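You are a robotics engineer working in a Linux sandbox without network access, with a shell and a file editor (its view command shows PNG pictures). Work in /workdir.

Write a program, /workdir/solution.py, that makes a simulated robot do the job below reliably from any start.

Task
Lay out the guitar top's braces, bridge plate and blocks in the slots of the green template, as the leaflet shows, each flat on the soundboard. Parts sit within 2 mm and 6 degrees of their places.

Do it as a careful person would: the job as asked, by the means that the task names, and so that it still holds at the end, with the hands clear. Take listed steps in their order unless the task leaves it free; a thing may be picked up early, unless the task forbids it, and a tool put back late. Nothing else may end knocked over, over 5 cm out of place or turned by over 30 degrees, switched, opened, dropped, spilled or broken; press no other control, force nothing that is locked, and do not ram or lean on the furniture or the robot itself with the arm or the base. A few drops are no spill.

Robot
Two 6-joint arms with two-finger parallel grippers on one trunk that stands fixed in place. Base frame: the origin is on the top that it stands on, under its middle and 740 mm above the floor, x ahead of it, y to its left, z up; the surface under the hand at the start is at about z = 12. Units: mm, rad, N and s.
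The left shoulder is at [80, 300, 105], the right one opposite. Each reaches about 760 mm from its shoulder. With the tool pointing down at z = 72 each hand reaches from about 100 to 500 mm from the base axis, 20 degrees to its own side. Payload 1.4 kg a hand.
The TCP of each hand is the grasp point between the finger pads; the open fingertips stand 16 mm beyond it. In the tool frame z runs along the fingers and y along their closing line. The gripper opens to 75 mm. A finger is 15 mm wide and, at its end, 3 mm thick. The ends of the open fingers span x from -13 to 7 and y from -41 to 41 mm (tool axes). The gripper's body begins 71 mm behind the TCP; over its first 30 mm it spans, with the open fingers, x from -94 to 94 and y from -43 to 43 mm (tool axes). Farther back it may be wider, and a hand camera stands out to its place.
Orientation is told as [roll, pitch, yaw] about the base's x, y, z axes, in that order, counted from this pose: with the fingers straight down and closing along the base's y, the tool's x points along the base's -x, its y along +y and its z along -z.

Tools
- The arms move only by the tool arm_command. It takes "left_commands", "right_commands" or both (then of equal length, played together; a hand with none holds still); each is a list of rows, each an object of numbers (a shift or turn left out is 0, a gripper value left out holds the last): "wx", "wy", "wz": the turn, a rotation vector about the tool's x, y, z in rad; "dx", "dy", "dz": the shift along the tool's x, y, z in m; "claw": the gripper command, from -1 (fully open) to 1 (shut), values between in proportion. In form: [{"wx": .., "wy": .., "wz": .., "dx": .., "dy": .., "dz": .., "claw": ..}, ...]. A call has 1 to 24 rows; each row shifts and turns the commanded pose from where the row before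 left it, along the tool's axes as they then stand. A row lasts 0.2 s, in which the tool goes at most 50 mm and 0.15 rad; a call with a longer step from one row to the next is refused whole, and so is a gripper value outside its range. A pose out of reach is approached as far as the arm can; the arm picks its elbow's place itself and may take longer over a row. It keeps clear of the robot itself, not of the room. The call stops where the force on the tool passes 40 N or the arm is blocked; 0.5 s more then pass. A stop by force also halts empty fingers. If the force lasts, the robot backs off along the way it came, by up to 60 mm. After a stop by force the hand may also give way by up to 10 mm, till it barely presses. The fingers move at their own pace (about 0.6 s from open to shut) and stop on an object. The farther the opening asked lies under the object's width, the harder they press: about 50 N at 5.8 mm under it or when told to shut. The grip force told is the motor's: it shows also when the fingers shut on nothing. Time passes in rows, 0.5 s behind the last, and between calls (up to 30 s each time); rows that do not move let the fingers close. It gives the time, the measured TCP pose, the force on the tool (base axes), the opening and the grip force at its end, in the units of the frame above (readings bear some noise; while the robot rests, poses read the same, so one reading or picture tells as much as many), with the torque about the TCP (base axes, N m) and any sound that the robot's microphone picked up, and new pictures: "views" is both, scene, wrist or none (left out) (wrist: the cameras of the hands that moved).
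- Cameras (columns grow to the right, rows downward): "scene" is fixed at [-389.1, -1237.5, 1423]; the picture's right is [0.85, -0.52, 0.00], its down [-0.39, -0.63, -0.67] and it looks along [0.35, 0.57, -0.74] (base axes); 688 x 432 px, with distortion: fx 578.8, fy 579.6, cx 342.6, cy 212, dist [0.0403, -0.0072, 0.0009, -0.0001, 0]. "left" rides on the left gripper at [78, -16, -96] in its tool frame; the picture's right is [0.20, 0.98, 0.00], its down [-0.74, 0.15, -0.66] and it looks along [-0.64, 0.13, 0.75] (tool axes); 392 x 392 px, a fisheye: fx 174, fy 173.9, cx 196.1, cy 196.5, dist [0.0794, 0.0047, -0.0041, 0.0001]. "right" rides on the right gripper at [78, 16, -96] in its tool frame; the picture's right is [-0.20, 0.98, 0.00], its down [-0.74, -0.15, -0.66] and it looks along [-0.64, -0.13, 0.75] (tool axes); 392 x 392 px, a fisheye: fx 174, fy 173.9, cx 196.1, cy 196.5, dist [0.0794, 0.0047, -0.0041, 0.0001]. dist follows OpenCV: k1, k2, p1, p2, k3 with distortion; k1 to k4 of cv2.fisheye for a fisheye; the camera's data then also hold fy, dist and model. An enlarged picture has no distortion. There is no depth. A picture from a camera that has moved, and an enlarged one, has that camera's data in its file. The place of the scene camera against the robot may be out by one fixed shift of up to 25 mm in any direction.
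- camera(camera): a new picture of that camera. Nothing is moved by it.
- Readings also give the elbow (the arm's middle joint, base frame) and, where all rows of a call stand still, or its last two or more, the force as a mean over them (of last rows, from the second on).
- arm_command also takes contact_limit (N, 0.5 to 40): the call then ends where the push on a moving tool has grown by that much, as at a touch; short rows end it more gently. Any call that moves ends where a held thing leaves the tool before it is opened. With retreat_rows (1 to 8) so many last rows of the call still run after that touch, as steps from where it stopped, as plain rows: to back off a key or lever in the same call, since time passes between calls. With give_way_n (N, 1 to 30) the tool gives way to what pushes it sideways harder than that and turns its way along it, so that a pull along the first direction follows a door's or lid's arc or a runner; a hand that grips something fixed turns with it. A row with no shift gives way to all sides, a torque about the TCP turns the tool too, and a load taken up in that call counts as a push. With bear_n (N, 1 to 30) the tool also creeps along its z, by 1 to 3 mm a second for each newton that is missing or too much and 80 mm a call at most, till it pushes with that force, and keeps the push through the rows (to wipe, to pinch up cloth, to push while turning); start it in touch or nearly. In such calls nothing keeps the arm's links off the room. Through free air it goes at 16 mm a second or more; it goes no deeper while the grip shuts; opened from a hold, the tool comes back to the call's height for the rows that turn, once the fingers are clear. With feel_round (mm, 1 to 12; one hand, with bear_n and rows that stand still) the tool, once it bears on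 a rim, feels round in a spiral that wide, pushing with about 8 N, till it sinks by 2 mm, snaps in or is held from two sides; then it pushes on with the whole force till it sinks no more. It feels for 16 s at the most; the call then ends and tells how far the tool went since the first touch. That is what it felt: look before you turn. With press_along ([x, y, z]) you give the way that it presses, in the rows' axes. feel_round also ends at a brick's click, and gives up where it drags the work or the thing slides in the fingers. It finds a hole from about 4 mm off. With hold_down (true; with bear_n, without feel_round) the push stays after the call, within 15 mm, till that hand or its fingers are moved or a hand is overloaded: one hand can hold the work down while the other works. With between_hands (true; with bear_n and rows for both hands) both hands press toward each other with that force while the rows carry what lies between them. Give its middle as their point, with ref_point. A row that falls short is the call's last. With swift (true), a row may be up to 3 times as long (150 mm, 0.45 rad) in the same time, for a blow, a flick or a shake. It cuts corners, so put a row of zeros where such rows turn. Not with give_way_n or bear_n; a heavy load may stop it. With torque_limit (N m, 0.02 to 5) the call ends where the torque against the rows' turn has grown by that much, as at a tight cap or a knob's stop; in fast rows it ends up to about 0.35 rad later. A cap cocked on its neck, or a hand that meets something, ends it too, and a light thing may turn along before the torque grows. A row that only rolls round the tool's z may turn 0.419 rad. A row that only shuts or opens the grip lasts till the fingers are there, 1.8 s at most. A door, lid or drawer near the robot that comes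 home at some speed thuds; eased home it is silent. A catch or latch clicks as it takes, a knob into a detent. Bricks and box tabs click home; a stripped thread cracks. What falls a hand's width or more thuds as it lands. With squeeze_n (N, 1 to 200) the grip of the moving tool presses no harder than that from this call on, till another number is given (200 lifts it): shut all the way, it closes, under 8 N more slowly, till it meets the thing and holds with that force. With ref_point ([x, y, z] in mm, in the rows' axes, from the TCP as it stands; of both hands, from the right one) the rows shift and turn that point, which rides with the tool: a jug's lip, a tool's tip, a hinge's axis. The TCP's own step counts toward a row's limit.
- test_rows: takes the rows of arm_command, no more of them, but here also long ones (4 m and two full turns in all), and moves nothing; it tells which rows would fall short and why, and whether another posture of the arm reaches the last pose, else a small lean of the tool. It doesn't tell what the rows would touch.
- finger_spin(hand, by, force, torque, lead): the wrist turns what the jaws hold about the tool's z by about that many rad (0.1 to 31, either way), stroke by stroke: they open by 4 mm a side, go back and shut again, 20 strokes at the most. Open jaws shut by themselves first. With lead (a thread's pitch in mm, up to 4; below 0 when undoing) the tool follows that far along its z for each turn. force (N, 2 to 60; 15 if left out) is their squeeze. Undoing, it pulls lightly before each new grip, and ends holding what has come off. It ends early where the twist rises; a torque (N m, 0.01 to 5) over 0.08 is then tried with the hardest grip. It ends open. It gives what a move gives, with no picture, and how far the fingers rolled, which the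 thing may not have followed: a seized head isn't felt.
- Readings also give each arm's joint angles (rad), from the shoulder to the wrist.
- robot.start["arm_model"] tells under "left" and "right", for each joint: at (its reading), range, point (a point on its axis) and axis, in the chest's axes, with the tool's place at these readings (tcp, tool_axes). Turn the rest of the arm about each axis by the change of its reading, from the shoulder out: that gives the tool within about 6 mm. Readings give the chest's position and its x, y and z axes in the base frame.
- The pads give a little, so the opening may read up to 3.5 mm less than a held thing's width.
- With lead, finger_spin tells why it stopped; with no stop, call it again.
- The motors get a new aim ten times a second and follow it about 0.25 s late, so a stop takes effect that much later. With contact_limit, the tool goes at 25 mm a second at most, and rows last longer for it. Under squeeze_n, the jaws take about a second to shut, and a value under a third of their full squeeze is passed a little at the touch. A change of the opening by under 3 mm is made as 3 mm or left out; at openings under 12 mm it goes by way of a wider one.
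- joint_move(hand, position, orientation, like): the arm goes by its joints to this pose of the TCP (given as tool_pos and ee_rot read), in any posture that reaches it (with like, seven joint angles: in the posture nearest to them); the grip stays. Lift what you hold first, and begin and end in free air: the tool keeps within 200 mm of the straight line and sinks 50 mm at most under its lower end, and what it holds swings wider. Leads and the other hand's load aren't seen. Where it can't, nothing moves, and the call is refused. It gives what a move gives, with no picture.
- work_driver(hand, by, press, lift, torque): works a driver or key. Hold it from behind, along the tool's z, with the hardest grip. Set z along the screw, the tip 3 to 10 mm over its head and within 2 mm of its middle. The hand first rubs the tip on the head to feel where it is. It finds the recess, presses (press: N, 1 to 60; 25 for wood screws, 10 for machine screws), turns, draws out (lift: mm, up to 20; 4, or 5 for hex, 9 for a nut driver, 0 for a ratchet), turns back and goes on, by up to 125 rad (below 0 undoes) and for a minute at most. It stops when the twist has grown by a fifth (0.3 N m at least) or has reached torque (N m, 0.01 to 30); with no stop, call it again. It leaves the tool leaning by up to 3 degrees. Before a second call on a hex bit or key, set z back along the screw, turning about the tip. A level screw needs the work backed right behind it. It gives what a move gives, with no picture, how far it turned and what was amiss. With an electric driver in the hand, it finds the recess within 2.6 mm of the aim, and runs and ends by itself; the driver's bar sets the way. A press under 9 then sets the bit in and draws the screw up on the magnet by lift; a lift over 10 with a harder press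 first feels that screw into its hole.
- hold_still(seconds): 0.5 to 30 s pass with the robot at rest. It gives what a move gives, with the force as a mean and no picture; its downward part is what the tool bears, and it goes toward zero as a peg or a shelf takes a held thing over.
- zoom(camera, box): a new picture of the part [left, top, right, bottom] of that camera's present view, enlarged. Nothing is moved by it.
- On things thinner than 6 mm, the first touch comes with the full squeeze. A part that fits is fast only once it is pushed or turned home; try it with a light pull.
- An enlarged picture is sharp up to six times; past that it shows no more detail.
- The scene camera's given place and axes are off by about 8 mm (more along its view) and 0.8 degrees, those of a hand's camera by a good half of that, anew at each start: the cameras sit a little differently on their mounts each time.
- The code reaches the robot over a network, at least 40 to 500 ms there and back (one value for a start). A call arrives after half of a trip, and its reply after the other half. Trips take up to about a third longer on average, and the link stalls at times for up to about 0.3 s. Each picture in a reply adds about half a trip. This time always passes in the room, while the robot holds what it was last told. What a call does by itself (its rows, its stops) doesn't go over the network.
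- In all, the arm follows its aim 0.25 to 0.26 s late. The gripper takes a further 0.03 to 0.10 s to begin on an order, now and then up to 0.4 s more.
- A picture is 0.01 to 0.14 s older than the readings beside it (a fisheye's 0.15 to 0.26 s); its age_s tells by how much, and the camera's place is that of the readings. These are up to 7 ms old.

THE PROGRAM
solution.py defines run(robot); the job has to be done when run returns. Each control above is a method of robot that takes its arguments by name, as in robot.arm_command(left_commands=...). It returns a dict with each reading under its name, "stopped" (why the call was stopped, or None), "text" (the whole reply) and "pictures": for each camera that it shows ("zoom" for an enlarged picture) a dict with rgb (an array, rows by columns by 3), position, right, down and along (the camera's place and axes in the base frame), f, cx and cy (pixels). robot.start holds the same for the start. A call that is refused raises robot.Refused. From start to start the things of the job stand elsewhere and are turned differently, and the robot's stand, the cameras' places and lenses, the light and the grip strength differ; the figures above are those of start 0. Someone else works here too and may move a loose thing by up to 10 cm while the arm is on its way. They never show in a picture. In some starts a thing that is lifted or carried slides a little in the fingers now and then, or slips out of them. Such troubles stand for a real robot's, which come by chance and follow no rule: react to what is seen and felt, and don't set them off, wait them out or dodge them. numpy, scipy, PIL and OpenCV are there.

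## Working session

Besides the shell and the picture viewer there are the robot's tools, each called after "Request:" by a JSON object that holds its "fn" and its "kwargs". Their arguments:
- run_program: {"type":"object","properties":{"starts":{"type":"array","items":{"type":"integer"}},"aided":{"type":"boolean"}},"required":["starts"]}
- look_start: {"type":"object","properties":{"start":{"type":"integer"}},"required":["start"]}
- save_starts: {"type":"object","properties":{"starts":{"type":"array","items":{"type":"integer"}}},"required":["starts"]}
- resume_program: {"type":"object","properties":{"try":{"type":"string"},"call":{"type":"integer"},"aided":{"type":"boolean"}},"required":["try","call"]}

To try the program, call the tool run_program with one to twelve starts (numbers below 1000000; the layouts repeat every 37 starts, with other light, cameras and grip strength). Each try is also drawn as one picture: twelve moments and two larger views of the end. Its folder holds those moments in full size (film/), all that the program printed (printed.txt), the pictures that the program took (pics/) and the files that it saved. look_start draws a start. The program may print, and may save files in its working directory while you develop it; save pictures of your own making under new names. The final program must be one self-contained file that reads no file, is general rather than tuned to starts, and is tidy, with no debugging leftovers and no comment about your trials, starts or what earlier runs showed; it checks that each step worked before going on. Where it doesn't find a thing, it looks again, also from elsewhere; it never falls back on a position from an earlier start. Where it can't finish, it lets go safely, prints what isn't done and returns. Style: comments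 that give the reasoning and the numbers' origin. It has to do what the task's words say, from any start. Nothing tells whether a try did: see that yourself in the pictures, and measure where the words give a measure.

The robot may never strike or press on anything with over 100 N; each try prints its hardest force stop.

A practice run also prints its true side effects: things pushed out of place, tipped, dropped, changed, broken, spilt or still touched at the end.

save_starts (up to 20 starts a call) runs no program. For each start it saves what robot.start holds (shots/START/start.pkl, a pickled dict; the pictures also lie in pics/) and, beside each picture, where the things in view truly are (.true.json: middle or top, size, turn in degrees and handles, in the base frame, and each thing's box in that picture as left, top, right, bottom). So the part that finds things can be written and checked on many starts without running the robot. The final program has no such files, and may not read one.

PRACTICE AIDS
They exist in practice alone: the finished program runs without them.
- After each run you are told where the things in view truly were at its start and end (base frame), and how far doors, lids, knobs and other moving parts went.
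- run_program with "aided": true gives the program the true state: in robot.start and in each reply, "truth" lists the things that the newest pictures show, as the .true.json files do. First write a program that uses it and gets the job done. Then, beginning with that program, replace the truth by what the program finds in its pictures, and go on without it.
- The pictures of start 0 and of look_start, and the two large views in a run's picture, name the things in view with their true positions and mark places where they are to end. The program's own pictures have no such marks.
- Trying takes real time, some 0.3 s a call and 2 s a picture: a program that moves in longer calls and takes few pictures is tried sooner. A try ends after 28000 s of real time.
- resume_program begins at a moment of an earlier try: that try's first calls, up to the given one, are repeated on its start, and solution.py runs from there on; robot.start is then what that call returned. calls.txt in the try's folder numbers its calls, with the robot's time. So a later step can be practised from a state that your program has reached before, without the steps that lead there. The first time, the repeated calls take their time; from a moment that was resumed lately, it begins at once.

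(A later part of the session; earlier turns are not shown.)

```bash
cd /workdir && cat src/60_survey.py
```

```text
# ----------------------------------------------------------------------------------------------
# Getting to know the bench
# ----------------------------------------------------------------------------------------------

class Part:
    def __init__(self, shape, pose, served=False):
        self.shape, self.pose = shape, shape.right_way_up(pose)
        self.served = served  # whether it may lie on or against a stand
        self.slot = None  # once it was seen to sit in one

    @property
    def stances(self):
        return self.shape.stances_at(self.pose)

    @property
    def level(self):
        return abs(self.pose[2, :3]).max() > np.cos(0.06)

    @property
    def solid(self):
        return moved_planes(self.shape.planes, self.pose)

    @property
    def corners(self):
        return place(self.pose, self.shape.corners)

    @property
    def lowest(self):
        return self.corners[:, 2].min()

    @property
    def middle(self):
        return place(self.pose, self.shape.middle)


class Survey:
    """Moves the arms about, and finds the template and the parts with the hands' cameras."""

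    OVER_BLOCKS = 85.0
    SLANTS = (0.6, -0.5, 0.0)  # of the first, second and third close look at a patch

    def __init__(self, robot):
        self.robot = robot
        self.arms = [Arm(robot, side) for side in ("left", "right")]
        self.space = Space(self.arms)
        self.parts = self.space.parts
        self.template = Template()
        self.calibration = None
        self.random = self.space.random
        self.patches = []  # of wood colour, not yet explained
        self.examined = []  # patches that showed no missing part, once for each close look
        self.seen_from = np.full(self.space.bare.shape, np.inf)  # the least distance from which each cell was seen
        self.spilt = False  # whether a part may have come to lie on the work board

    @property
    def template_pose(self):
        return self.calibration.template_pose

    def other(self, arm):
        return self.arms[arm is self.arms[0]]

    def nearest_first(self, point):
        return sorted(self.arms, key=lambda arm: norm(arm.linkage.foot - point))

    def park(self, arm):
        if norm(arm.q - arm.folded()) > 0.2:
            arm.follow(self.space.route(arm, arm.folded()), rest=0)

    def travel(self, arm, posture, floor=LOW_THINGS):
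        """Take an arm to a posture by a free way, with the other one folded away unless it holds out a part."""
        if self.other(arm).part is None:
            self.park(self.other(arm))
        arm.follow(self.space.route(arm, posture, floor), 25 if arm.part else 35)
        if norm((arm.tool - arm.frames(posture)[-1])[:3, 3]) > 5:
            arm.settle()
            arm.follow([posture])

    def look_at(self, arm, points, distance, toward=UP, spin=None):
        for posture in self.space.viewpoints(arm, np.atleast_2d(points), distance, toward, spin, self.OVER_BLOCKS)[:3]:
            with contextlib.suppress(Setback):
                return self.travel(arm, posture, self.OVER_BLOCKS)
        raise Setback("no place to look from")

    def look_round(self, arm):
        """Swing a folded arm round, and note the free space and the bench's colour. Gives the views."""
        views, cells = [], self.space.cells
        for azimuth in np.linspace(1.5, -0.9, 5):
            arm.follow([arm.folded(azimuth, 1.5)])
            views.append(arm.look())
        arm.follow([arm.folded()], rest=0)
        around = cells[(norm(cells - arm.linkage.foot) < 500) & (cells[..., 0] > 0)]
        colours = np.vstack([sample(view.rgb, view.project(around))[view.shows(around)] for view in views])
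        arm.bench_warmth = np.median([arm.bench_warmth, *warmth(colours[bench_hued(colours)])])
        for view in views:
            view.anchor(arm)
            self.space.carve(view, doubt=0.08)  # an uncalibrated hand is some degrees off
        return views

    def begin(self):
        """Fold the arms, look all round, and calibrate on the template."""
        if self.calibration: return  #DEV
        for arm in self.arms:
            mounted = arm.find_mount()
            drawn_in = arm.FOLDED + arm.q * [1, 0, 0, 0, 0, 1]
            arm.follow([drawn_in, arm.folded()])
            if not mounted and not arm.find_mount():
                raise Setback(f"the {arm.side} camera does not show its fingers")
        sweep = [(arm, view) for arm in self.arms for view in self.look_round(arm)]
        self.space.refresh()
        scene = View(self.robot.camera(camera="scene")["pictures"]["scene"])
        for view in [scene, *sorted((view for _, view in sweep), key=lambda v: -(greenness(v.rgb) > 0.15).sum())[:3]]:
            if self.calibrate(self.template.search(view, (300, 0), 600, np.radians(np.arange(0, 360, 4)))[0]):
                break
        else:
            raise Setback("the template was not found")
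        self.space.forget()
        self.space.refresh(self.template_pose)
        for arm, view in sweep:
            view.anchor(arm)
            self.take_in(view)
            keep('sweep', view)  #DEV

    def calibrate(self, guess):
        """Sight the template with both arms from several sides. Tells whether it is where guessed."""
        self.calibration = Calibration(self.arms, guess)
        for arm in self.nearest_first(guess[:3, 3]):
            inward = unit(arm.linkage.foot - guess[:3, 3])
            for distance, slant, spin in ((350, 0.5, 0), (240, 0.3, 1.5), (300, 0.9, -1.5), (220, 0.3, 0)):
                pose = self.template_pose
                with contextlib.suppress(Setback):
                    self.look_at(arm, place(pose, (20, 0, 0)), distance, unit(UP + slant * inward), spin)
                    view = arm.zoom(place(pose, self.template.points), least=0.5)
                    self.calibration.add(view, self.sight_template([view], 45))
                    self.calibration.solve()
            if not self.calibration.sightings[arm.side]:
                return False
        return True

    def sight_template(self, views, doubt=5):
        self.template.solids = [part.solid for part in self.parts]
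        self.template.filled = [part.slot for part in self.parts if part.slot]
        fit = self.template.find(views, self.template_pose, doubt)
        keep('sight', views, fit)  #DEV
        log('sight', views[0].side, fit.share, fit.count, tw(inverse(self.template_pose) @ fit.pose))  #DEV
        if fit.share < 0.6 or fit.count < 50:
            raise Setback("the template does not show")
        return fit

    def pin(self, views):
        """Correct views from one place so that they show the template just where it is known to be."""
        motion = self.template_pose @ inverse(self.sight_template(views).pose)
        for view in views:
            view.correct(motion)

    def floor_under(self, points, margin=0.0):
        """The height of the bench, or of the work board or the template for points within `margin` mm of these."""
        beyond = self.template.look_up(self.template.beyond_outline, place(inverse(self.template_pose), points), 1e3)
        return np.select([beyond < margin, self.space.distance_to_board(points) < margin], [TEMPLATE_HEIGHT, BOARD_HEIGHT])

    def within_reach(self, points):
        return (np.min([norm(points - arm.linkage.foot) for arm in self.arms], 0) < 760) & (points[..., 0] > -30)

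    def solids(self, but=None):
        """What may hide a part: the other parts, the hand that holds it, the work board, and the walls of a slot."""
        board = [(x, y, z) for x, y in itertools.product(*np.transpose(BOARD)[:2]) for z in (0, BOARD_HEIGHT)]
        sheet = [(x, y, z) for x, y in OUTLINE[::4] for z in (0, TEMPLATE_HEIGHT - 3.5)]
        under = self.template_pose @ shift(z=-TEMPLATE_HEIGHT)
        return ([part.solid for part in self.parts if part is not but]
                + [solid for arm in self.arms if arm.part for solid in gripper_solids(arm.tool, arm.opening)]
                + [moved_planes(hull_planes(points), under) for points in (board, sheet)])

    def wood_in(self, view, where=True):
        """A view's wood masks, and the patches in it that belong to no known part.

        The work board has wood colours of its own, so only a view that is pinned to it is searched there.
        """
        masks, pinned = wood_masks(view), view.correction is not None
        pixels = np.stack(np.meshgrid(*map(np.arange, view.size)), -1)
        bottom, middle, top = (view.on_level(pixels, z) for z in (0, BOARD_HEIGHT, TEMPLATE_HEIGHT))
        floors = np.where(self.floor_under(top, 3) == TEMPLATE_HEIGHT, TEMPLATE_HEIGHT, self.floor_under(middle, 3))
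        plain = where & (floors == 0) & (self.floor_under(bottom, 3) == 0)  # where no wood is to be expected
        if pinned:
            board = (floors == BOARD_HEIGHT) & (self.floor_under(middle, -2) == BOARD_HEIGHT) & view.clear_pixels(2)
            if board.any():  # it has the parts' hue, but is darker
                masks["pale"][board] *= (view.rgb[board, 1] > 1.2 * np.median(view.rgb[board, 1])) | bleached(view.rgb, 0.93)[board]
            plain |= board | (self.template.look_up(self.template.within_green, place(inverse(self.template_pose), top)) > 2)
        mm_per_pixel, patches = norm(middle - view.eye) / view.focal[0], []
        for wood in ("pale", "red"):
            wooden = masks[wood] > 0.5
            new = wooden & (plain | (floors > 0) * (pinned and wood == "red"))
            for part in self.parts:
                new[new] = ~hidden(view.eye, bottom[new], [part.solid], 2 if part.slot else 4)
            seeds = distance_transform_edt(new) > np.maximum(1, 1.2 / mm_per_pixel) * pinned  # less the slivers along edges
            masks[wood][wooden & ~new] = 0.5
            if seeds.any():  # a patch is followed some way into the wood that belongs there, as across a slot
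                near = distance_transform_edt(~seeds) * mm_per_pixel < 6
                patches += patches_in(view, wood, wooden & near & (plain | pinned), floors * pinned)
        return masks, [patch for patch in patches if self.within_reach(patch.middle)
                       and (pinned or np.median(self.space.distance_to_board(patch.points)) > 7)]

    def take_in(self, view):
        """Note the free space, the bare bench and the wood that a wide view shows. Gives the wood's patches."""
        if self.spilt and norm(view.eye - self.template_pose[:3, 3]) < 450:
            with contextlib.suppress(Setback):
                self.pin([view])
        cells, (masks, patches) = self.space.cells, self.wood_in(view, ground_mask(view))
        distances = norm(cells - view.eye)
        better = ((distances < np.minimum(2.2 * view.eye[2], np.maximum(self.seen_from, 330)))
                  & (sample(view.clear_pixels(10).astype(np.float32), view.project(cells)) > 0.9))
        around = np.array([(x, y, 0) for x in (-3.3, 0, 3.3) for y in (-3.3, 0, 3.3)])
        if better.any():
            self.space.bare[better] = sample(masks["bench"], view.project(cells[better][:, None] + around)).min(1) > 0.5
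            self.seen_from[better] = distances[better]
        self.space.carve(view)
        self.space.refresh(self.template_pose)
        self.patches += patches
        keep('take_in', view, [(p.wood, p.points) for p in patches])  #DEV
        return patches

    def explained(self, patch):
        loose = [part.solid for part in self.parts if part.slot is None]
        return hidden(patch.eye, patch.points, loose, 6 + patch.distance / 40).mean() > 0.8

    def look_with_either(self, points, distance, toward=UP):
        """Look at points with the nearer empty hand, or else with the other. Gives the arm that does."""
        for arm in self.nearest_first(points.mean(0)):
            if arm.part is None:
                with contextlib.suppress(Setback):
                    self.look_at(arm, points, distance, toward)
                    return arm
        raise Setback("no place to look from")

    def side_view(self, a, b, slant, lengthwise=0.0):
        """The way from which to see the top and the handier side and end of a part that lies from a to b."""
        inward = min((arm.linkage.foot - (a + b) / 2 for arm in self.arms), key=norm)
        inward *= np.sign(norm(inward) - 230)  # close to its foot an arm can only look from farther out
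        across, along = (way * np.sign(dot(way, inward)) for way in (unit(np.cross(b - a, UP)), unit(b - a)))
        return unit(UP + slant * across + lengthwise * along)

    def same_patch(self, patch, others):
        """The one of the other patches that shows the same thing."""
        near = [other for other in others if patch.gap(other) < 30 and not self.explained(other)]
        if not near:
            raise Setback("the patch has gone")
        return min(near, key=patch.gap)

    def look_closely(self, patch, slant):
        """Gives the arm that has looked at a patch, and the missing shapes that fit it, each with its fit."""
        for spare in (0, 25, 50):  # step back while the patch runs out of the picture
            a, b = patch.ends(self.random)
            ends = np.array([a, b]) + np.outer((-spare, spare), unit(b - a))
            arm = self.look_with_either(ends, 190 + 0.3 * norm(b - a) + spare, self.side_view(a, b, slant))
            overview = arm.look()
            wide = self.same_patch(patch, self.take_in(overview))
            patch.points = wide.points
            view = arm.zoom(grown(wide.points, 12))
            view.correct(overview.correction)
            if view.shows(grown(wide.ends(self.random), 6)).all():
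                break
        masks, patches = self.wood_in(view)
        shapes = dict.fromkeys(LOWER_CROSS if shape.notch else shape for shape in self.missing() + [SPACER])
        return arm, recognise(view, masks[patch.wood], self.same_patch(wide, patches), shapes, self.solids(), self.random)

    def examine(self, patch, slant):
        """Find out what makes a patch, and add it to the known parts if it is a missing one."""
        self.examined.append(patch)
        arm, found = self.look_closely(patch, slant)
        parts = [Part(shape, fit.pose) for shape, fit in found]
        if parts and parts[0].shape is not SPACER and (parts[0].pose[2, 2] < 0.85 or found[0][1].share < 0.7):
            # What seems to have toppled, or fits poorly, has to look the same from another side.
            arm, again = self.look_closely(patch, 0.0 if slant else self.SLANTS[0])
            errors = {part: fit.error + second.error for part, (_, fit) in zip(parts, found) for shape, second in again[::-1]
                      if shape is part.shape and norm(part.corners[:, None] - place(second.pose, shape.corners)).min(1).max() < 12
                      and (part.pose[:3, 2] @ second.pose[:3, 2]) ** (1 if shape.taper else 2) > 0.8}
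            parts = sorted(errors, key=lambda part: errors[part] - 0.5 * part.pose[2, 2])
            log('confirmed', [(p.shape.name, round(float(errors[p]), 2), pp(p.pose)) for p in parts[:2]])  #DEV
        if not parts:
            return
        part = self.tell_cross_brace(arm, parts[0]) if parts[0].shape.notch else parts[0]
        if part.shape is SPACER:
            self.examined += [patch] * (len(self.SLANTS) - 1)
        elif part.shape in self.missing():
            self.examined.pop()  # what is left of the patch is another thing
            self.adopt(arm, part)

    def adopt(self, arm, part):
        on_bench = not self.floor_under(part.corners).any()
        part.served = on_bench and part.shape.thin
        if on_bench and part.level and not part.served and part.lowest < 8:
            self.calibration.add_level(arm, part.middle * [1, 1, 0] + part.lowest * UP, 3)
        self.parts.append(part)
        self.space.flat |= part.shape.distance(place(inverse(part.pose), self.space.cells)) < 30
        self.space.refresh(self.template_pose)

    def lose(self, part):
        """Forget a part that is not where it was thought to be."""
        self.parts.remove(part)
        self.space.bare &= part.shape.distance(place(inverse(shift(z=-part.lowest) @ part.pose), self.space.cells)) > 30

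    def doubt(self, point, radius):
        """Forget what was seen of the bench round a point, so that a search looks there again."""
        self.spilt |= self.space.distance_to_board(point) < radius
        self.seen_from[norm((self.space.cells - point)[..., :2]) < radius] = np.inf
        self.examined = [patch for patch in self.examined if norm(patch.middle - point) > radius + 70]
        self.patches = []

    def tell_cross_brace(self, arm, part):
        """Which cross brace lies there and in which pose, by its notch. One in its foot shows only from aslant."""
        places = place(part.pose, [(NOTCH_X, 0, 8), (-NOTCH_X, 0, 8)])
        for slant in (None, 0.9, -0.9):
            if slant:
                arm = self.look_with_either(places, 190, self.side_view(*places, slant))
            view = arm.zoom(grown(places, 20))
            seen = fit_edges(Silhouette(part.shape, self.solids()), [view], part.pose, (4, 2, 1), (0.1, 3, 1, 0.01, 0.01, 0.01))
            signs = notch_signs(view, seen.pose)
            log('notch', signs.ravel(), pp(seen.pose))  #DEV
            keep('notch', view, seen.pose)  #DEV
            second, first = np.sort(signs.ravel())[-2:]
            face, end = np.unravel_index(signs.argmax(), (2, 2))
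            if first > max(0.08, 2.5 * second):
                return Part((LOWER_CROSS, UPPER_CROSS)[face], part.pose @ turn(2, np.pi * end))
        raise Setback("the notch of a cross brace does not show")

    def missing(self):
        shapes = [slot.shape for slot in SLOTS]
        for part in self.parts:
            shapes.remove(part.shape)
        return shapes

    def search(self, shapes, near=None):
        """Look for missing parts of these shapes: twice at each patch of wood, where the bench was seen worst, at each patch again."""
        cells = self.space.cells
        for _ in range(80):
            woods = {shape.wood for shape in self.missing() if shape in shapes}
            self.patches = [patch for patch in self.patches if not self.explained(patch)]
            if not woods:
                break
            here = min((arm.tool[:3, 3] for arm in self.arms), key=lambda point: point[2]) if near is None else near
            looks = {patch: sum(patch.gap(other) < 15 or patch is other for other in self.examined)
                     for patch in self.patches if patch.wood in woods}
            fewest = min(looks.values(), default=len(self.SLANTS))
            on_bench = self.within_reach(cells) & ((distance_transform_edt(~self.space.bare) < 6) | (self.floor_under(cells) > 0))
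            poorly_seen = cv2.blur((on_bench & (self.seen_from > 380)).astype(np.float32), (15, 15)) * on_bench
            with contextlib.suppress(Setback):
                if fewest > 1 and poorly_seen.max() > 0.04:
                    target = cells.reshape(-1, 3)[(poorly_seen / (norm(cells - here) + 200)).argmax()]
                    self.seen_from[(norm(cells - target) < 80) & (self.seen_from > 380)] = 380
                    log('explore', target)  #DEV
                    self.take_in(self.look_with_either(target[None], 260).look())
                elif fewest < len(self.SLANTS):
                    self.examine(min((patch for patch in looks if looks[patch] == fewest),
                                     key=lambda patch: norm(patch.middle - here) + patch.distance), self.SLANTS[fewest])
                else:
                    break
        self.calibration.solve()
```

```bash
cd /workdir && cat src/70_handling.py
```

```text
# ----------------------------------------------------------------------------------------------
# Taking a part up, laying it down and seating it
# ----------------------------------------------------------------------------------------------

CARRY_HEIGHT = 46.0  # of a carried part's underside: clear of the low things and the seated braces
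RELEASE = 8.0  # how far the fingers open to let go
FULL_PITCH = 0.14  # of a part as it enters its slot


def raised(tool, rise):
    """Tool poses drawn back along the fingers till they are so much higher."""
    return tool @ shift(z=rise / tool[..., 2, 2])


def lowest(shape, poses):
    return place_each(poses, shape.corners)[..., 2].min(-1)


def lifted(shape, poses):
    """A part's poses at the carrying height over the given ones."""
    return shift(z=np.maximum(CARRY_HEIGHT - lowest(shape, poses), 15)) @ poses


def squared(stance, grip):
    """A part's pose in the tool's frame once flat pads have turned it straight and centred it."""
    across, tips = grip[:3, :3] @ stance.across, shift(z=FINGERTIP_Z)
    grip = tips @ aligning(across, (0, across[1], 0)) @ inverse(tips) @ grip
    return shift(y=-place(grip, stance.shape.middle)[1]) @ grip


def tipped(shape, end, side, x=0.0, y=0.0, z=0.0, roll=1.0, pitch=1.0):
    """Poses of a part, in its seat's frame, with the corner at one end and side (1 or -1) lowest.

    That corner lies x and y toward its walls and z higher than when seated. Roll and pitch count
    in full tilts: at these the corner hangs 2 mm under its neighbour, and the part's first 30 mm
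    alone dip into the slot.
    """
    corner = shift(end * shape.length / 2, side * shape.width / 2)
    tilt = turn(1, end * pitch * FULL_PITCH) @ turn(0, -side * roll * min(0.28, 2 / shape.width))
    return corner @ shift(end * x, side * y, z) @ tilt @ inverse(corner)


def insertion(shape, end, side, lever):
    """The poses at which a part, held `lever` mm from its leading end, is aimed to work it into its slot.

    The slot has half a mm of play and the arm errs by two. So the lowest corner is dipped in well
    away from the walls, and pushed against the side wall and then the end wall; the soft joints take
    up what is aimed too far (0.4 N for each mm). From there the part is let down flat and rocked.
    """
    dip = 1 + lever / 30  # a long part pivots between the pads, so it can be aimed deeper
    rim = SLOT_DEPTH - 2  # the corner's height while the other side lies on the rim
    level = (dip - 1) / lever / FULL_PITCH
    return tipped(shape, end, side, *np.transpose([
        (-3, -2, 7, 1, 1), (-3, -2, rim - 0.7 * dip, 1, 1), (-3, 8, rim - 1.2 * dip, 1, 1),
        (-3, 1, -dip, 0.5, 1), (7, 1, -dip, 0.3, 1), (3, 0.5, -dip - 1, 0.3, level),
        (1, -3, -1.5, -0.3, 0), (0, 3, -1.5, 0.3, 0), (0, 0, -3, 0, 0)]))


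class Handler(Survey):
    def __init__(self, robot):
        super().__init__(robot)
        self.snags = []  # places where a grasp has failed

    def view_part(self, arm, part, doubt):
        """An enlarged view of what shows of a part that may lie `doubt` mm off."""
        points = place(part.pose, part.shape.edge_points)
        points = points[View(arm.first_picture, arm).shows(points)]
        if len(points) < 10:
            raise Setback(f"the {part.shape.name} is out of sight")
        return arm.zoom(grown(points, doubt))

    def track(self, views, part, spread, wider=None, least=0.5):
        """Fit a part anew, near where it was; if that fits badly, search for it within the wider spread."""
        outline, wider = Silhouette(part.shape, self.solids(part)), np.array(spread if wider is None else wider)
        fit = min((fit_edges(outline, views, part.pose, reaches, spread) for reaches in ((1, 0.6), (4, 2.5, 1.5, 1, 0.6))),
                  key=lambda fit: fit.error)  # the wide reach alone may catch the edge of a slot behind the part
        for _ in range(3):
            if fit.share < 0.85:
                starts = np.array([part.pose @ from_twist(twist) for twist in self.random.normal(size=(400, 6)) * wider])
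                start = outline.search(views[-1], wood_masks(views[-1])[part.shape.wood], starts, wider / 2, self.random)
                other = fit_edges(outline, views, start, (3, 1.5, 1, 0.6), wider, part.pose)
                fit = other if other.error < 0.7 * fit.error else fit
        keep('track', views[-1], part.shape, part.pose, fit, outline.solids)  #DEV
        log('track', part.shape.name, fit.share, fit.count, tw(inverse(part.pose) @ fit.pose).round(1), 'z', fit.pose[2, 3])  #DEV
        if fit.share < least:
            raise Setback(f"the {part.shape.name} is not where it was")
        part.pose = fit.pose

    def track_held(self, arm, view, square=True):
        """See how the part lies in the hand. Square pads keep it straight, but it may slide between them."""
        askew, spread = 0.05 if arm.stance.height < 8 else 0.01, arm.stance.spread
        if square:
            self.track([view], arm.part, spread(3, 0.3, 0.4, 0.02, 0.02, askew), spread(6, 0.3, 4, 0.02, 0.15, askew))
        else:
            self.track([view], arm.part, spread(5, 1, 2, 0.2, 0.1, 0.05))
        arm.grip = inverse(arm.tool) @ arm.part.pose

    def can_take(self, arm, part, poses, grasps):
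        """Which grasps are feasible for a part in a pose, or in one pose each. Places that have failed come last."""
        tools = poses @ grasps.tool
        away = np.where(grasps.square[:, None, None], lifted(part.shape, poses) @ grasps.tool, tools)
        good = self.space.feasible(arm, [tools, raised(tools, CARRY_HEIGHT), away], grasps.opening, part)
        failures = (norm(tools[:, None, :2, 3] - np.reshape(self.snags, (-1, 3))[:, :2]) < 14).sum(1)
        return good & (failures == failures[good].min(initial=99))

    def can_put(self, arm, part, poses, grasps):
        tools = [pose @ inverse(grasps.grip) for pose in (poses, lifted(part.shape, poses))]
        return self.space.feasible(arm, tools, np.array([stance.width + RELEASE for stance in grasps.stance]), part)

    def can_lead(self, arm, part, seat, grips, lead, gap=2.0):
        """With which grips a part can be tipped into a seat with that corner first."""
        tools = seat @ insertion(part.shape, *lead, part.shape.length / 2)[::2, None] @ inverse(grips)
        return self.space.feasible(arm, tools, np.full(len(grips), part.shape.width), part, None, gap)

    def feel_floor(self, arm, part, grasp):
        """Touch what lies under the fingertips, since pictures tell heights poorly. Gives the pose to shut them in."""
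        tool, stance = part.pose @ grasp.tool, grasp.stance
        corners = place(tool, [(x, y * (grasp.opening / 2 + 3), FINGERTIP_Z) for x in FINGERTIP_X for y in (-1, 1)])
        planned = corners[:, 2].min()
        underside = place(part.pose @ inverse(stance.pose), place(stance.pose @ grasp.tool, FINGERTIP_Z * UP) * [1, 0, 0])
        floors = np.r_[self.floor_under(corners, -4), self.floor_under(corners, 4), [STAND_HEIGHT] * int(part.served)]
        if underside[2] > floors.max() + 6 or not arm.lower(shift(z=floors.max() + 4 - planned) @ tool, np.ptp(floors) + 9):
            return tool
        felt = planned + (arm.tool - tool)[2, 3] + 0.3  # the hand bends by that much at a touch
        rise = np.clip(felt - floors[abs(felt - floors).argmin()], -2, 3)
        beneath = floors[abs(underside[2] - floors).argmin()]
        if part.level and abs(beneath - underside[2]) < 4:
            rise += beneath - underside[2]
        log('floor at', felt, 'part', underside[2], np.unique(floors), 'rise', rise, 'planned', planned, part.level)  #DEV
        part.pose = shift(z=rise) @ part.pose
        if underside[2] + rise + stance.height - felt < 2:
            self.snags.append(underside)
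            raise Setback(f"something lies under the fingers beside the {part.shape.name}")
        if part.served:  # the fingers stay over the stand if the part lies on it, and go deep if it leans against it
            planned += 0.8 if part.level else -4
        return shift(z=max(planned + rise, felt + 0.6) - corners[:, 2].min()) @ tool

    def pick(self, arm, part, grasp):
        """Take a part from where it lies, or from the other hand."""
        shape, stance, handed = part.shape, grasp.stance, self.other(arm).part is part
        sway, tilt = (1.5, 0.01) if part.level else (3, 0.05)
        arm.open_to(grasp.opening)
        self.travel(arm, arm.solve(raised(part.pose @ grasp.tool, CARRY_HEIGHT)))
        arm.settle()
        self.track([self.view_part(arm, part, 12)], part, stance.spread(5, 5, sway, tilt, tilt, 0.03), least=0.62)
        arm.glide(raised(part.pose @ grasp.tool, stance.height - grasp.tips + 3), rest=3)
        self.track([self.view_part(arm, part, 6)], part, stance.spread(1, 1, 1, tilt / 2, tilt / 2, 0.02))
        tool = part.pose @ grasp.tool if stance.height > LOW_THINGS else self.feel_floor(arm, part, grasp)
        arm.reach(tool)
        arm.open_to(0)
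        log('shut', arm.opening, tw(inverse(tool) @ arm.tool).round(1))  #DEV
        # A part that is held askew reads wider; on the template that may as well be a pinched wall of a slot.
        straight = grasp.square and part.level or self.floor_under(part.corners).any()
        if not -3.6 < arm.opening - stance.width < (1.5 if straight else 6):
            self.snags.append(tool[:3, 3])
            raise Setback(f"the fingers missed the {shape.name}")
        if handed:
            self.let_go(self.other(arm))
        arm.part, arm.stance, part.served = part, stance, False
        arm.grip = squared(stance, inverse(arm.tool) @ part.pose) if grasp.square and not handed else grasp.grip
        arm.lift(lifted(shape, arm.tool @ arm.grip) @ inverse(arm.grip) if grasp.square else raised(arm.tool, CARRY_HEIGHT))
        self.track_held(arm, self.view_part(arm, part, 10), grasp.square and not handed)

    def strokes(self, arm, part):
        """Pairs of tool poses, best first: the shut fingers laid over a part's nearer end, and pulled toward the arm."""
        outward = flat_pose(*part.middle[:2], part.lowest, np.arctan2(*(part.middle - arm.linkage.foot)[1::-1]))
        x, y, _ = place(inverse(outward) @ part.pose, part.shape.edge_points).T
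        side = -np.sign(x @ y)
        edge = max(side * y) - 6  # only the low end is covered, so that the pull does not topple the part
        beyond, pull, lean = (values.ravel() for values in np.mgrid[8:-50:-3, 60:10:-15, 0.5:1.06:0.05])
        hand = turn(1, -lean) @ turn(2, side * np.pi / 2) @ TOOL_DOWN @ shift(-FINGERTIP_X[1], 0, -FINGERTIP_Z)
        starts = outward @ shift(max(x[side * y > edge]) + beyond, side * edge, 4) @ hand
        pulls = outward @ shift(-pull) @ inverse(outward)
        good = self.space.feasible(arm, [starts, shift(z=12) @ starts, pulls @ starts], 0 * pull, part, gap=4)
        good &= self.space.distance_to_parts(place_each(pulls @ part.pose, part.shape.outline), part).min(1) > 8
        good &= beyond > 4 - np.ptp(x[side * y > edge])
        return np.stack([starts, pulls @ starts], 1)[good]

    def draw_nearer(self, part):
        """Drag a low part that no grasp reaches: with shut fingers a hand can lean, and so reach, farther."""
        arm, stance = self.nearest_first(part.middle)[0], part.stances[0]
        strokes = inverse(part.pose) @ self.strokes(arm, part)
        if len(strokes) == 0 or stance.height > LOW_THINGS or norm(part.middle - arm.linkage.foot) < 550:
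            raise Setback(f"no way to move the {part.shape.name}")
        start, end = strokes[0]
        log('plan draw', part.shape.name, len(strokes), pp(part.pose @ start), pp(part.pose @ end))  #DEV
        arm.open_to(0)
        self.travel(arm, arm.solve(raised(shift(z=12) @ part.pose @ start, CARRY_HEIGHT - 12)))
        arm.settle()
        self.track([self.view_part(arm, part, 12)], part, stance.spread(5, 5, 1.5, 0.01, 0.01, 0.03), least=0.62)
        arm.glide(shift(z=12) @ part.pose @ start, rest=3)
        self.track([self.view_part(arm, part, 6)], part, stance.spread(1, 1, 1, 0.005, 0.005, 0.02))
        touched = arm.lower(shift(z=7) @ part.pose @ start, 14)
        log('draw touch', touched, (arm.tool - part.pose @ start)[:3, 3])  #DEV
        pull = shift(*(part.pose @ (end - start))[:3, 3])
        pressed = arm.frames(arm.goal)[-1]
        arm.glide(*np.linspace(pressed, pull @ pressed, 7)[1:], pace=4)
        part.pose = pull @ part.pose
        arm.lift(shift(z=CARRY_HEIGHT) @ arm.tool)
        self.track([self.view_part(arm, part, 30)], part, stance.spread(5, 5, 1.5, 0.01, 0.01, 0.1), stance.spread(12, 12, 1.5, 0.01, 0.01, 0.6), 0.7)

    def let_go(self, arm):
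        arm.glide(arm.tool)  # takes the strain out of the arm, which would else jump as the fingers open
        arm.part = arm.grip = None
        arm.open_to(arm.opening + RELEASE)
        arm.lift(raised(arm.tool, 35))

    def lay_down(self, arm, spot):
        """Put the held part on the bench in this pose; if that is a little tilted, it drops onto its face."""
        part = arm.part
        self.travel(arm, arm.solve(lifted(part.shape, spot) @ inverse(arm.grip)))
        arm.settle()
        touched = arm.lower(shift(z=7) @ spot @ inverse(arm.grip), 15)
        log('laid', touched, pp(inverse(spot) @ part.pose))  #DEV
        if not touched or part.lowest > 14:
            raise Setback(f"the {part.shape.name} did not come down on the bench")
        self.let_go(arm)
        foot = part.pose @ inverse(part.stances[0].pose)
        part.pose = flat_pose(*foot[:2, 3], part.lowest / 2, yaw_of(foot)) @ part.stances[0].pose

    def sight_seat(self, arm, seat):
        """See the held part and the template from one place. Gives the seat, told in the template's frame, as seen."""
        views = [arm.look(), self.view_part(arm, arm.part, 15)]
        self.track_held(arm, views[1])
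        return self.sight_template(views).pose @ seat

    def insert(self, arm, seat, end, side):
        """Work the held part into a seat, told in the base frame, with one corner first."""
        part, shape = arm.part, arm.part.shape
        # Set down askew on the rims first: that lays it level in the hand and tells its height.
        if shape is not UPPER_CROSS and arm.lower(seat @ shift(-3 * end, -2 * side, SLOT_DEPTH + 3) @ inverse(arm.grip), 7):
            rest = inverse(seat) @ part.pose
            held = place(rest, inverse(arm.grip)[:3, 3] * [1, 0, 0])
            log('rim at', held[2], pp(rest))  #DEV
            if abs(held[2] - SLOT_DEPTH) < 5:
                arm.grip = inverse(arm.tool) @ seat @ flat_pose(*rest[:2, 3], SLOT_DEPTH - 0.3, yaw_of(rest))
        tools = seat @ insertion(shape, end, side, shape.length / 2 - end * inverse(arm.grip)[0, 3]) @ inverse(arm.grip)
        c = np.array([(1, 1, 0), (-1, 1, 0)]) * shape.size / 2 * (end, side, 1)  #DEV
        def show(tag): log(tag, ((place(inverse(seat) @ arm.tool @ arm.grip, c) - c) * (end, side, 1)).round(1), 'F', (arm.force @ seat[:3, :3] * (end, side, 1)).round())  #DEV
        arm.glide(tools[0], pace=6)
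        arm.glide(*tools[1:3], pace=2)
        show('side')  #DEV
        arm.glide(*tools[3:5], pace=2)
        show('end')  #DEV
        arm.glide(*tools[5:], pace=1.5)
        show('home')  #DEV

    def is_home(self, arm, seat, seen, leniency):
        """Whether the held part is in a seat, told in the template's frame and as it was seen."""
        held = inverse(arm.grip)[:3, 3] * [1, 0, 0]
        if arm.part.shape.thin:
            seen = self.sight_template([arm.look()]).pose @ seat
        off = place(inverse(seen) @ arm.part.pose, held) - held
        log('OFF', arm.part.shape.name, off.round(1), arm.force)  #DEV
        # The fingertips meet the template before a thin part is down; it sinks in when let go.
        return (abs(off[:2]) - leniency < (2.2, 1)).all() if arm.part.shape.thin else off[2] - leniency < 0.7

    def seat_part(self, arm, seat):
        """Carry the held part to a seat, told in the template's frame, and leave it there."""
        part, seen = arm.part, self.template_pose @ seat
        hover = shift(z=24 if part.shape is UPPER_CROSS else 12)
        leads = [lead for lead in part.shape.leads if self.can_lead(arm, part, seen, arm.grip[None], lead, -5)[0]]
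        leads.sort(key=lambda lead: -lead[0] * arm.grip[0, 0])  # the end on the camera's side is seen best
        if not leads:
            raise Setback(f"the {part.shape.name} is held too awkwardly")
        self.travel(arm, arm.solve(lifted(part.shape, seen) @ inverse(arm.grip)))
        for attempt, choice in enumerate((0, 1, 0, 2, 1)):
            arm.glide(hover @ seen @ inverse(arm.grip), pace=8)
            arm.settle()
            seen = self.sight_seat(arm, seat)
            self.insert(arm, seen, *leads[choice % len(leads)])
            if self.is_home(arm, seat, seen, 0.15 * attempt):
                self.let_go(arm)
                return
        raise Setback(f"the {part.shape.name} does not go into its slot")

    def nearest_seat(self, part, slot):
        return min((self.template_pose @ seat for seat in slot.seats), key=lambda seat: norm(seat[:3, 0] - part.pose[:3, 0]))

    def sits(self, part, slot):
        """Whether all corners lie at their places as far as pictures tell; one that is caught on the rim lies 4 mm high."""
        off = place(inverse(self.nearest_seat(part, slot)), part.corners) - part.shape.corners
        return (abs(off) - part.shape.height / 60 < (1.9, 1.9, 1.5)).all()

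    def view_aslant(self, arm, part, slant):
        """An enlarged view of a part on the template from one of its sides."""
        self.look_at(arm, part.corners, 190 + 0.3 * part.shape.length, unit(UP + slant * part.pose[:3, 1]))
        view = arm.zoom(grown(part.corners, 20))
        self.pin([arm.look(), view])
        return view

    def inspect(self, part, slot):
        """Look for a part at a slot. Note that it sits in it, where else it lies, or that it is lost.

        It takes views from two sides to tell a part that lies too high from one that lies aside.
        """
        seat, views, seen = self.nearest_seat(part, slot), [], None
        near, far = self.nearest_first(seat[:3, 3])
        part.slot = None
        for arm, slant in ((near, 0.7), (near, -0.7), (far, 0.7), (far, -0.7), (near, 0.4), (near, -0.4)):
            with contextlib.suppress(Setback):
                part.pose = seat
                views.append(self.view_aslant(arm, part, slant))
                if np.ptp([np.arctan2(*place(inverse(seat), view.eye)[1:]) for view in views]) > 0.4:
                    self.track(views, part, (1, 1, 2, 0.05, 0.05, 0.01), (4, 4, 3, 0.3, 0.1, 0.03), least=0.6)
                    log('INSPECT', part.shape.name, len(views), abs(place(inverse(seat), part.corners) - part.shape.corners).max(0).round(1))  #DEV
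                    if self.sits(part, slot):
                        part.pose, part.slot = seat, slot
                        return
                    if seen is not None:
                        return
                    seen = part.pose
        if seen is None:
            self.lose(part)
        else:
            part.pose = seen
```

```bash
cd /workdir && cat src/80_job.py src/55_grasps.py
```

```text
# ----------------------------------------------------------------------------------------------
# The job
# ----------------------------------------------------------------------------------------------

Way = collections.namedtuple("Way", "arm grasps seat")  # the grasps with which an arm can seat a part
Carry = collections.namedtuple("Carry", "cost arm grasp goal", defaults=(np.inf, None, None, None))


def cheapest(carries):
    return min(carries, key=lambda carry: carry.cost, default=Carry())


def thinned(grasps, count):
    """About so many of the grasps: all of the best, and ever fewer of the worse."""
    return grasps[np.unique(np.geomspace(1, len(grasps), count).round().astype(int)) - 1] if len(grasps) > count else grasps


def next_stance(stance):
    """The stance to bring a part into: upright, or first onto its side if it is upside down."""
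    return next(other for other in stance.shape.stances if other.up @ stance.up >= 0)


class Job(Handler):
    RELAY_COST = 3.0  # of laying a part down and taking it anew, in the units of a grasp's cost
    DETOUR_COST = 100.0  # of doing so where it cannot yet be seated from

    def ways_to_seat(self, part, slot):
        ways = []
        for arm, seat in itertools.product(self.arms, slot.seats):
            pose, grasps = self.template_pose @ seat, grasps_of(part.shape.stances[0], True)
            grasps = grasps[self.can_put(arm, part, pose, grasps)]
            leads = np.mean([self.can_lead(arm, part, pose, grasps.grip, lead) for lead in part.shape.leads], 0)
            grasps.cost += 2 * (1 - leads) + 4 * np.maximum(0.4 - arm.linkage.room(arm.solve(pose @ grasps.tool)), 0)
            if leads.any():
                ways.append(Way(arm, best_first(grasps[leads > 0]), seat))
        return ways

    def holds(self, part):
        """Pairs of an arm and grasps with which it can take a part from where it lies."""
        holds = []
        for arm, stance in itertools.product(self.arms, part.stances):
            grasps = grasps_of(stance, False)
            grasps = grasps[arm.linkage.room(arm.solve(part.pose @ grasps.tool)) > 0.05]
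            grasps = best_first(np.concatenate([grasps[grasps.square], thinned(grasps[~grasps.square], 3000)]))
            holds.append((arm, grasps[self.can_take(arm, part, part.pose, grasps)]))
        return [(arm, grasps) for arm, grasps in holds if len(grasps)]

    def free_spots(self, part, rest):
        """Poses for a part that rests like this on bare bench, and a cost for how tight it is there."""
        space, cells = self.space, self.space.cells
        vacated = (part.lowest < 4 and not part.served) & (part.shape.distance(place(inverse(part.pose), cells + 3 * UP)) < 18)
        room = np.minimum.reduce([distance_transform_edt(space.bare | vacated, space.CELL) - space.CELL / 2,
                                  space.distance_to_board(cells), space.distance_to_parts(cells, part), space.distance_to_base(cells)])
        reach = np.min([norm(cells - arm.linkage.foot) for arm in self.arms], 0)
        handy = (170 < reach) & (reach < 560) & (norm(cells) > 175) & (cells[..., 0] > 20)  # and not close to the robot's body
        middles = cells[(room > 15) & handy]
        yaws = np.radians(np.arange(0, 360, 10)) + self.random.uniform(0, 1, (len(middles), 1))
        spots = flat_pose(middles[:, :1], middles[:, 1:2], 0, yaws).reshape(-1, 4, 4) @ rest
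        margins = space.look_up(room, place_each(spots, part.shape.outline)).min(1)
        chosen = self.random.permutation(np.flatnonzero(margins > 12))[:2000]
        return spots[chosen], (np.maximum(30 - margins[chosen], 0) / 10) ** 2

    def best_grasps(self, check, arm, part, spots, grasps):
        """For each spot, the cost of the best grasp that passes a check (infinite if none does), and that grasp."""
        grasps = thinned(grasps, 40)
        reached = arm.linkage.room(arm.solve(lifted(part.shape, spots)[:, None] @ inverse(grasps.grip))) > 0.15
        costs, best = np.full(len(spots), np.inf), np.zeros(len(spots), int)
        for _ in range(3):
            rows = np.flatnonzero(reached.any(1) & (costs == np.inf))
            best[rows] = reached[rows].argmax(1)
            reached[rows, best[rows]] = False
            costs[rows] = np.where(check(arm, part, spots[rows], grasps[best[rows]]), grasps.cost[best[rows]], np.inf)
        return costs, grasps[best]

    def plan_relay(self, part, holds, stance, ways):
        """Where to lay a part in a stance so that it can be seated from there, or at least lies nearer to both arms."""
        # A hand cannot swing a low part through a full right angle, but gravity does the last 14 degrees.
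        short = 0.25 * (not part.shape.tall) * stance.pose[:3, :3] @ holds[0][1][0].stance.up
        rest = aligning(UP + short, UP) @ stance.pose
        rest = shift(z=-lowest(part.shape, rest)) @ rest
        spots, costs = self.free_spots(part, rest)
        settled = spots @ inverse(rest) @ stance.pose
        onward = [self.best_grasps(self.can_take, way.arm, part, settled, way.grasps)[0] for way in ways if stance.upright]
        detour = self.DETOUR_COST + np.max([norm(spots[:, :3, 3] - arm.linkage.foot) for arm in self.arms], 0) / 20
        costs += np.min([detour, *onward], 0) + norm(spots[:, :3, 3] - part.middle) / 500 + self.RELAY_COST
        carries = []
        for arm, grasps in holds:
            balls = hand_balls(grasps[0].stance.width)
            grasps = grasps[(place_each(rest @ inverse(grasps.grip), balls[:, :3])[..., 2] - balls[:, 3]).min(1) > -2.5]
            if len(grasps):
                carries += [Carry(cost + extra / 2, arm, grasp, spot) for cost, spot, extra, grasp
                            in zip(costs, spots, *self.best_grasps(self.can_put, arm, part, spots, grasps)) if extra < np.inf]
        return cheapest(carries)

    def is_free(self, part, spot):
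        """Look whether a spot is still bare."""
        covered = self.space.bare & (part.shape.distance(place(inverse(spot), self.space.cells)) < 5)
        self.take_in(self.look_with_either(place(spot, part.shape.corners), 230).look())
        return self.space.bare[covered].all()

    def relay(self, part, holds, stance, ways, limit=np.inf):
        """Move a part to a better place on the bench, if that can be done at a cost under the limit."""
        for _ in range(8):
            carry = self.plan_relay(part, holds, stance, ways)
            if carry.cost >= limit:
                break
            log('plan relay', part.shape.name, limit, carry.cost, carry.arm.side, carry.grasp.square, carry.grasp.cost, carry.grasp.pitch, carry.grasp.stance.width, pp(carry.goal))  #DEV
            if self.is_free(part, carry.goal):
                self.pick(carry.arm, part, carry.grasp)
                self.lay_down(carry.arm, carry.goal)
                return True
        return False

    def put_away(self, arm, ways=()):
        """Lay the held part down wherever there is room."""
        held = np.rec.array([(np.eye(4), arm.grip, arm.stance, 0, 0, 0, False, 0)], GRASP)
        carry = self.plan_relay(arm.part, [(arm, held)], arm.stance, ways)
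        if carry.arm is None:
            raise Setback(f"no room to lay the {arm.part.shape.name} down")
        self.lay_down(arm, carry.goal)

    def plan_handover(self, part, giver, grasps):
        """How the other hand can take a bar from the giver, across the next side: a carry and that hand's grasp.

        The bar is held out half way round, so that each hand leans 45 degrees to its own side.
        """
        taker, count, stance = self.other(giver), 20000, next_stance(grasps[0].stance)
        gives, takes = (self.random.choice(each[each.square], count).view(np.recarray) for each in (grasps, grasps_of(stance, False)))
        middles = self.random.uniform((180, -150, 75, 0), (450, 150, 120, 2 * np.pi), (count, 4))
        poses = flat_pose(*middles.T) @ aligning(stance.up + grasps[0].stance.up, UP)
        giving, taking = (poses @ each.tool for each in (gives, takes))
        apart = (place_each(giving, giver.linkage.wrist_in_tool[None]) - place_each(taking, taker.linkage.wrist_in_tool[None]))[:, 0, 1]
        spacing = abs(gives.tool[:, 0, 3] - takes.tool[:, 0, 3])
        costs = gives.cost + takes.cost - abs(apart) / 100 - np.minimum(spacing, 60) / 10
        rows = np.flatnonzero((apart * np.sign(giver.linkage.foot[1]) > 200) & (spacing > 40))
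        rows = rows[self.can_put(giver, part, poses[rows], gives[rows]) & self.can_take(taker, part, poses[rows], takes[rows])]
        return [(Carry(costs[row], giver, gives[row], poses[row]), takes[row]) for row in rows]

    def hand_over(self, part, holds, ways):
        """Turn a toppled bar that is too long to be taken by its ends, if both hands can get at it."""
        plans = [plan for arm, grasps in holds if grasps.square.any() for plan in self.plan_handover(part, arm, grasps)]
        if plans:
            carry, grasp = min(plans, key=lambda plan: plan[0].cost)
            log('plan handover', part.shape.name, len(plans), carry.cost, carry.arm.side, pp(carry.grasp.tool), pp(grasp.tool), pp(carry.goal))  #DEV
            self.pick(carry.arm, part, carry.grasp)
            self.travel(carry.arm, carry.arm.solve(carry.goal @ inverse(carry.arm.grip)))
            self.pick(self.other(carry.arm), part, grasp)
            self.put_away(self.other(carry.arm), ways)
        return bool(plans)

    def advance(self, part, slot):
        """Carry a part once: to its slot if that can be done, else to a better place. Tells whether it was the slot."""
        ways, stance = self.ways_to_seat(part, slot), part.stances[0]
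        if not ways:
            raise Setback(f"no hand gets to the slot of the {part.shape.name}")
        direct = cheapest(Carry(grasp.cost, arm, grasp, seat) for arm, grasps, seat in ways if stance.upright and not part.served
                          for grasp in grasps[self.can_take(arm, part, part.pose, grasps)][:1])
        holds = self.holds(part) if direct.cost > self.RELAY_COST + 1 else []
        if holds and self.relay(part, holds, next_stance(stance), ways, direct.cost):
            return False
        if holds and not stance.upright and (self.hand_over(part, holds, ways) or self.relay(part, holds, stance, ways)):
            return False
        if direct.arm is None:
            self.draw_nearer(part)
            return False
        log('plan direct', part.shape.name, direct.cost, direct.arm.side, pp(direct.grasp.grip))  #DEV
        self.pick(direct.arm, part, direct.grasp)
        self.seat_part(direct.arm, direct.goal)
        return True

    def free_hands(self):
        """Lift the empty hands, and lay down what is still held; where there is no room, just under the hand."""
        for arm in sorted(self.arms, key=lambda arm: arm.part is not None):
            for attempt in range(6):
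                with contextlib.suppress(Setback):
                    if arm.part is not None and attempt < 4:
                        arm.lift(lifted(arm.part.shape, arm.part.pose) @ inverse(arm.grip))
                        self.put_away(arm)
                    elif arm.part is not None:
                        arm.lower(shift(z=LOW_THINGS - arm.part.lowest) @ arm.tool, LOW_THINGS + 10)
                        self.let_go(arm)
                    elif arm.tool[2, 3] < 130:
                        self.let_go(arm)
                    break

    def loose(self, slot):
        """The nearest known part that would fit a slot and sits in none."""
        seat = self.template_pose @ slot.seat
        return min((part for part in self.parts if part.shape is slot.shape and part.slot is None),
                   key=lambda part: norm(seat[:3, 3] - part.middle), default=None)

    def find(self, slot, lost=None):
        """A part for a slot. If none is known, search: round where one was lost, then the whole bench afresh."""
        for radius in (130, 2000):
            if self.loose(slot) is None:
                if lost is not None or radius > 130:
                    self.doubt(lost.middle if lost else self.template_pose[:3, 3], radius)
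                self.search([slot.shape], lost.middle if lost else None)
        return self.loose(slot)

    def fill(self, slot):
        """Get a part into a slot, starting afresh from what is seen after each setback."""
        part, setbacks = None, 0
        for _ in range(14):
            part = self.find(slot, part)
            if part is None or setbacks > 5:
                return
            log('=====', SLOTS.index(slot), slot.shape.name, pp(part.pose))  #DEV
            self.arms[0].send([self.arms[0].aim]); checkpoint(self)  #DEV
            try:
                if not self.sits(part, slot) and not self.advance(part, slot):
                    continue
            except Setback:
                log('SETBACK', sys.exc_info()[1])  #DEV
                setbacks += 1
                self.free_hands()
            if norm((part.middle - self.nearest_seat(part, slot)[:3, 3])[:2]) < 20:
                self.inspect(part, slot)
            else:
                self.lose(part)
            if part.slot is slot:
                return

    def open_slots(self):
        return [slot for slot in SLOTS if all(part.slot is not slot for part in self.parts)]

    def work(self):
        """Fill the slots in the leaflet's order, check them all, and go over what is amiss again."""
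        self.begin()
        self.search(SHAPES)
        compare(self.parts)  #DEV
        for _ in range(3):
            for slot in self.open_slots():
                if slot.shape is not UPPER_CROSS or all(other.shape is not LOWER_CROSS for other in self.open_slots()):
                    self.fill(slot)
            log('===== check')  #DEV
            for part in sorted((part for part in self.parts if part.slot), key=lambda part: part.slot.seat[0, 3]):
                if part.shape is not LOWER_CROSS:  # the upper one cannot sit unless this does
                    self.inspect(part, part.slot)
            if not self.open_slots():
                break

    def withdraw(self):
        for arm in self.arms * 2:
            with contextlib.suppress(Setback):
                self.park(arm)


def run(robot):
    job = Job(robot)
    job = restore(robot)[0] or job  #DEV
    try:
        job.work()
    except Setback as setback:
        print(f"Stopped: {setback}.")
    job.withdraw()
    left = [slot.shape.name for slot in job.open_slots()]
    print(f"Not in their slots: {', '.join(left)}." if left else "All parts sit in their slots.")


# ----------------------------------------------------------------------------------------------
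# Grasps
# ----------------------------------------------------------------------------------------------

GRASP = np.dtype([("tool", float, (4, 4)),  # the tool's pose in the part's frame before the fingers shut
                  ("grip", float, (4, 4)),  # the part's pose in the tool's frame after that
                  ("stance", object), ("opening", float),
                  ("tips", float),  # the fingertips' height over the part's underside
                  ("pitch", float),  # how far the hand leans toward its camera's side
                  ("square", bool),  # whether both pads meet the part flat
                  ("cost", float)])  # for leaning, and for gripping off the middle


def best_first(grasps):
    return grasps[np.argsort(grasps["cost"], kind="stable")].view(np.recarray)


@functools.cache
def grasps_of(stance, fine):
    """Ways to take a part that lies in a stance, best first.

    The fine ones are square and leave free what goes into the slot. The others go deeper and reach
    farther: the hand may roll over the part or stand askew to it, and the squeeze turns it straight.
    """
    shape, length, width = stance.shape, stance.length, stance.width
    corners = place(stance.pose, shape.corners)
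    flank = corners[abs(corners[:, 1]) > width / 2 - 0.1]  # the corners of the faces that the pads meet
    top = flank[:, 2].max()
    low, tall = top < 9, top > LOW_THINGS
    shared = min(np.ptp(flank[flank[:, 1] * side > 0, 0]) for side in (-1, 1))  # the length of the shorter face
    span = max(0, 0.6 * (length / 2 - 30) if fine else min(shared / 2 - 8, length / 4 + 20))
    pitches = np.arange(-8, 9, 4) if fine and shape.thin else np.arange(-20, 36, 5) if fine else np.arange(-30, 56, 5)
    rolls = [0] if fine else [-6, 0, 6] if width > top else np.arange(-40, 41, 8)
    skews = [0] if fine or width > 16 else np.arange(-20, 21, 10)
    flip, offset, pitch, roll, skew = (values.ravel() for values in np.meshgrid(
        (0, np.pi), np.unique(np.linspace(-span, span, 13 if fine else 7)), *map(np.radians, (pitches, rolls, skews))))
    tips = top - 25 if tall else min(top / 2, 6.5) if fine else 0.0
    overlap = top - tips - 3
    gap = (width * np.cos(roll) + overlap * abs(np.sin(roll))) / np.cos(skew) + 2 * overlap * abs(np.tan(skew))
    opening = np.minimum(gap + np.where((roll == 0) | tall, 13, 6), Arm.FULL_OPENING)
    # The middle between the fingertips lies over the lowest corner of a tip by this much:
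    height = tips + 6 * abs(np.sin(pitch)) * np.cos(roll) + (not tall) * (opening / 2 + 3) * abs(np.sin(roll))
    over = top - height
    lead = 4 * np.tanh(3 * pitch) * (length < 9)  # a very short flank is met with the tip's lower corner
    hand = TOOL_DOWN @ shift(-lead) @ turn(1, -pitch) @ shift(-np.mean(FINGERTIP_X), 0, -FINGERTIP_Z)
    depth = over * np.cos(roll) - (width - over * abs(np.tan(roll))) / 2 * abs(np.sin(roll))
    held = inverse(stance.pose) @ shift(flank[:, 0].mean()) @ turn(2, flip) @ shift(offset)
    grasps = np.recarray(len(flip), GRASP)
    grasps.tool = held @ turn(2, skew) @ shift(0, over / 2 * np.tan(roll), height) @ turn(0, roll) @ hand
    grasps.grip = inverse(held @ shift(z=top - depth) @ hand)
    grasps.stance, grasps.opening, grasps.tips, grasps.pitch = stance, opening, tips, pitch
    grasps.square = (roll == 0) & (skew == 0)
    # The camera should see the end that points its way; its view ends 0.36 rad off the tool's z.
    end = place_each(grasps.grip @ turn(2, flip), np.array([[-length / 2, 0, 0]]))[:, 0] - (78, 0, -96)
    unseen = np.maximum(np.arctan2(end[:, 0], end[:, 2]) - 0.33, 0)
    grasps.cost = (3 * pitch ** 2 + (offset / min(length / 2, 50)) ** 2 + 30 * fine * unseen + (width > 35) + ~grasps.square
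                   + 150 / np.clip(top - 6, 0.5, 16) * roll ** 2 + length / 15 * skew ** 2)
    along = offset * np.cos(flip)
    sunk = np.interp(length / 2 - abs(along), (0, shape.taper + 1e-6), (top - TOE_HEIGHT, 0)) * (stance is shape.stances[0])
    usable = (gap < 68) & (depth + 4 * abs(np.sin(pitch)) - sunk > (1.5 if low else 3.5))
    if stance.across[2]:  # on its side, only the middle of a tapered part has parallel flanks
        usable &= abs(along) < length / 2 - shape.taper + 8
    if shape.notch:
        usable &= abs(along - NOTCH_X) > 17
    return best_first(grasps[usable])
```

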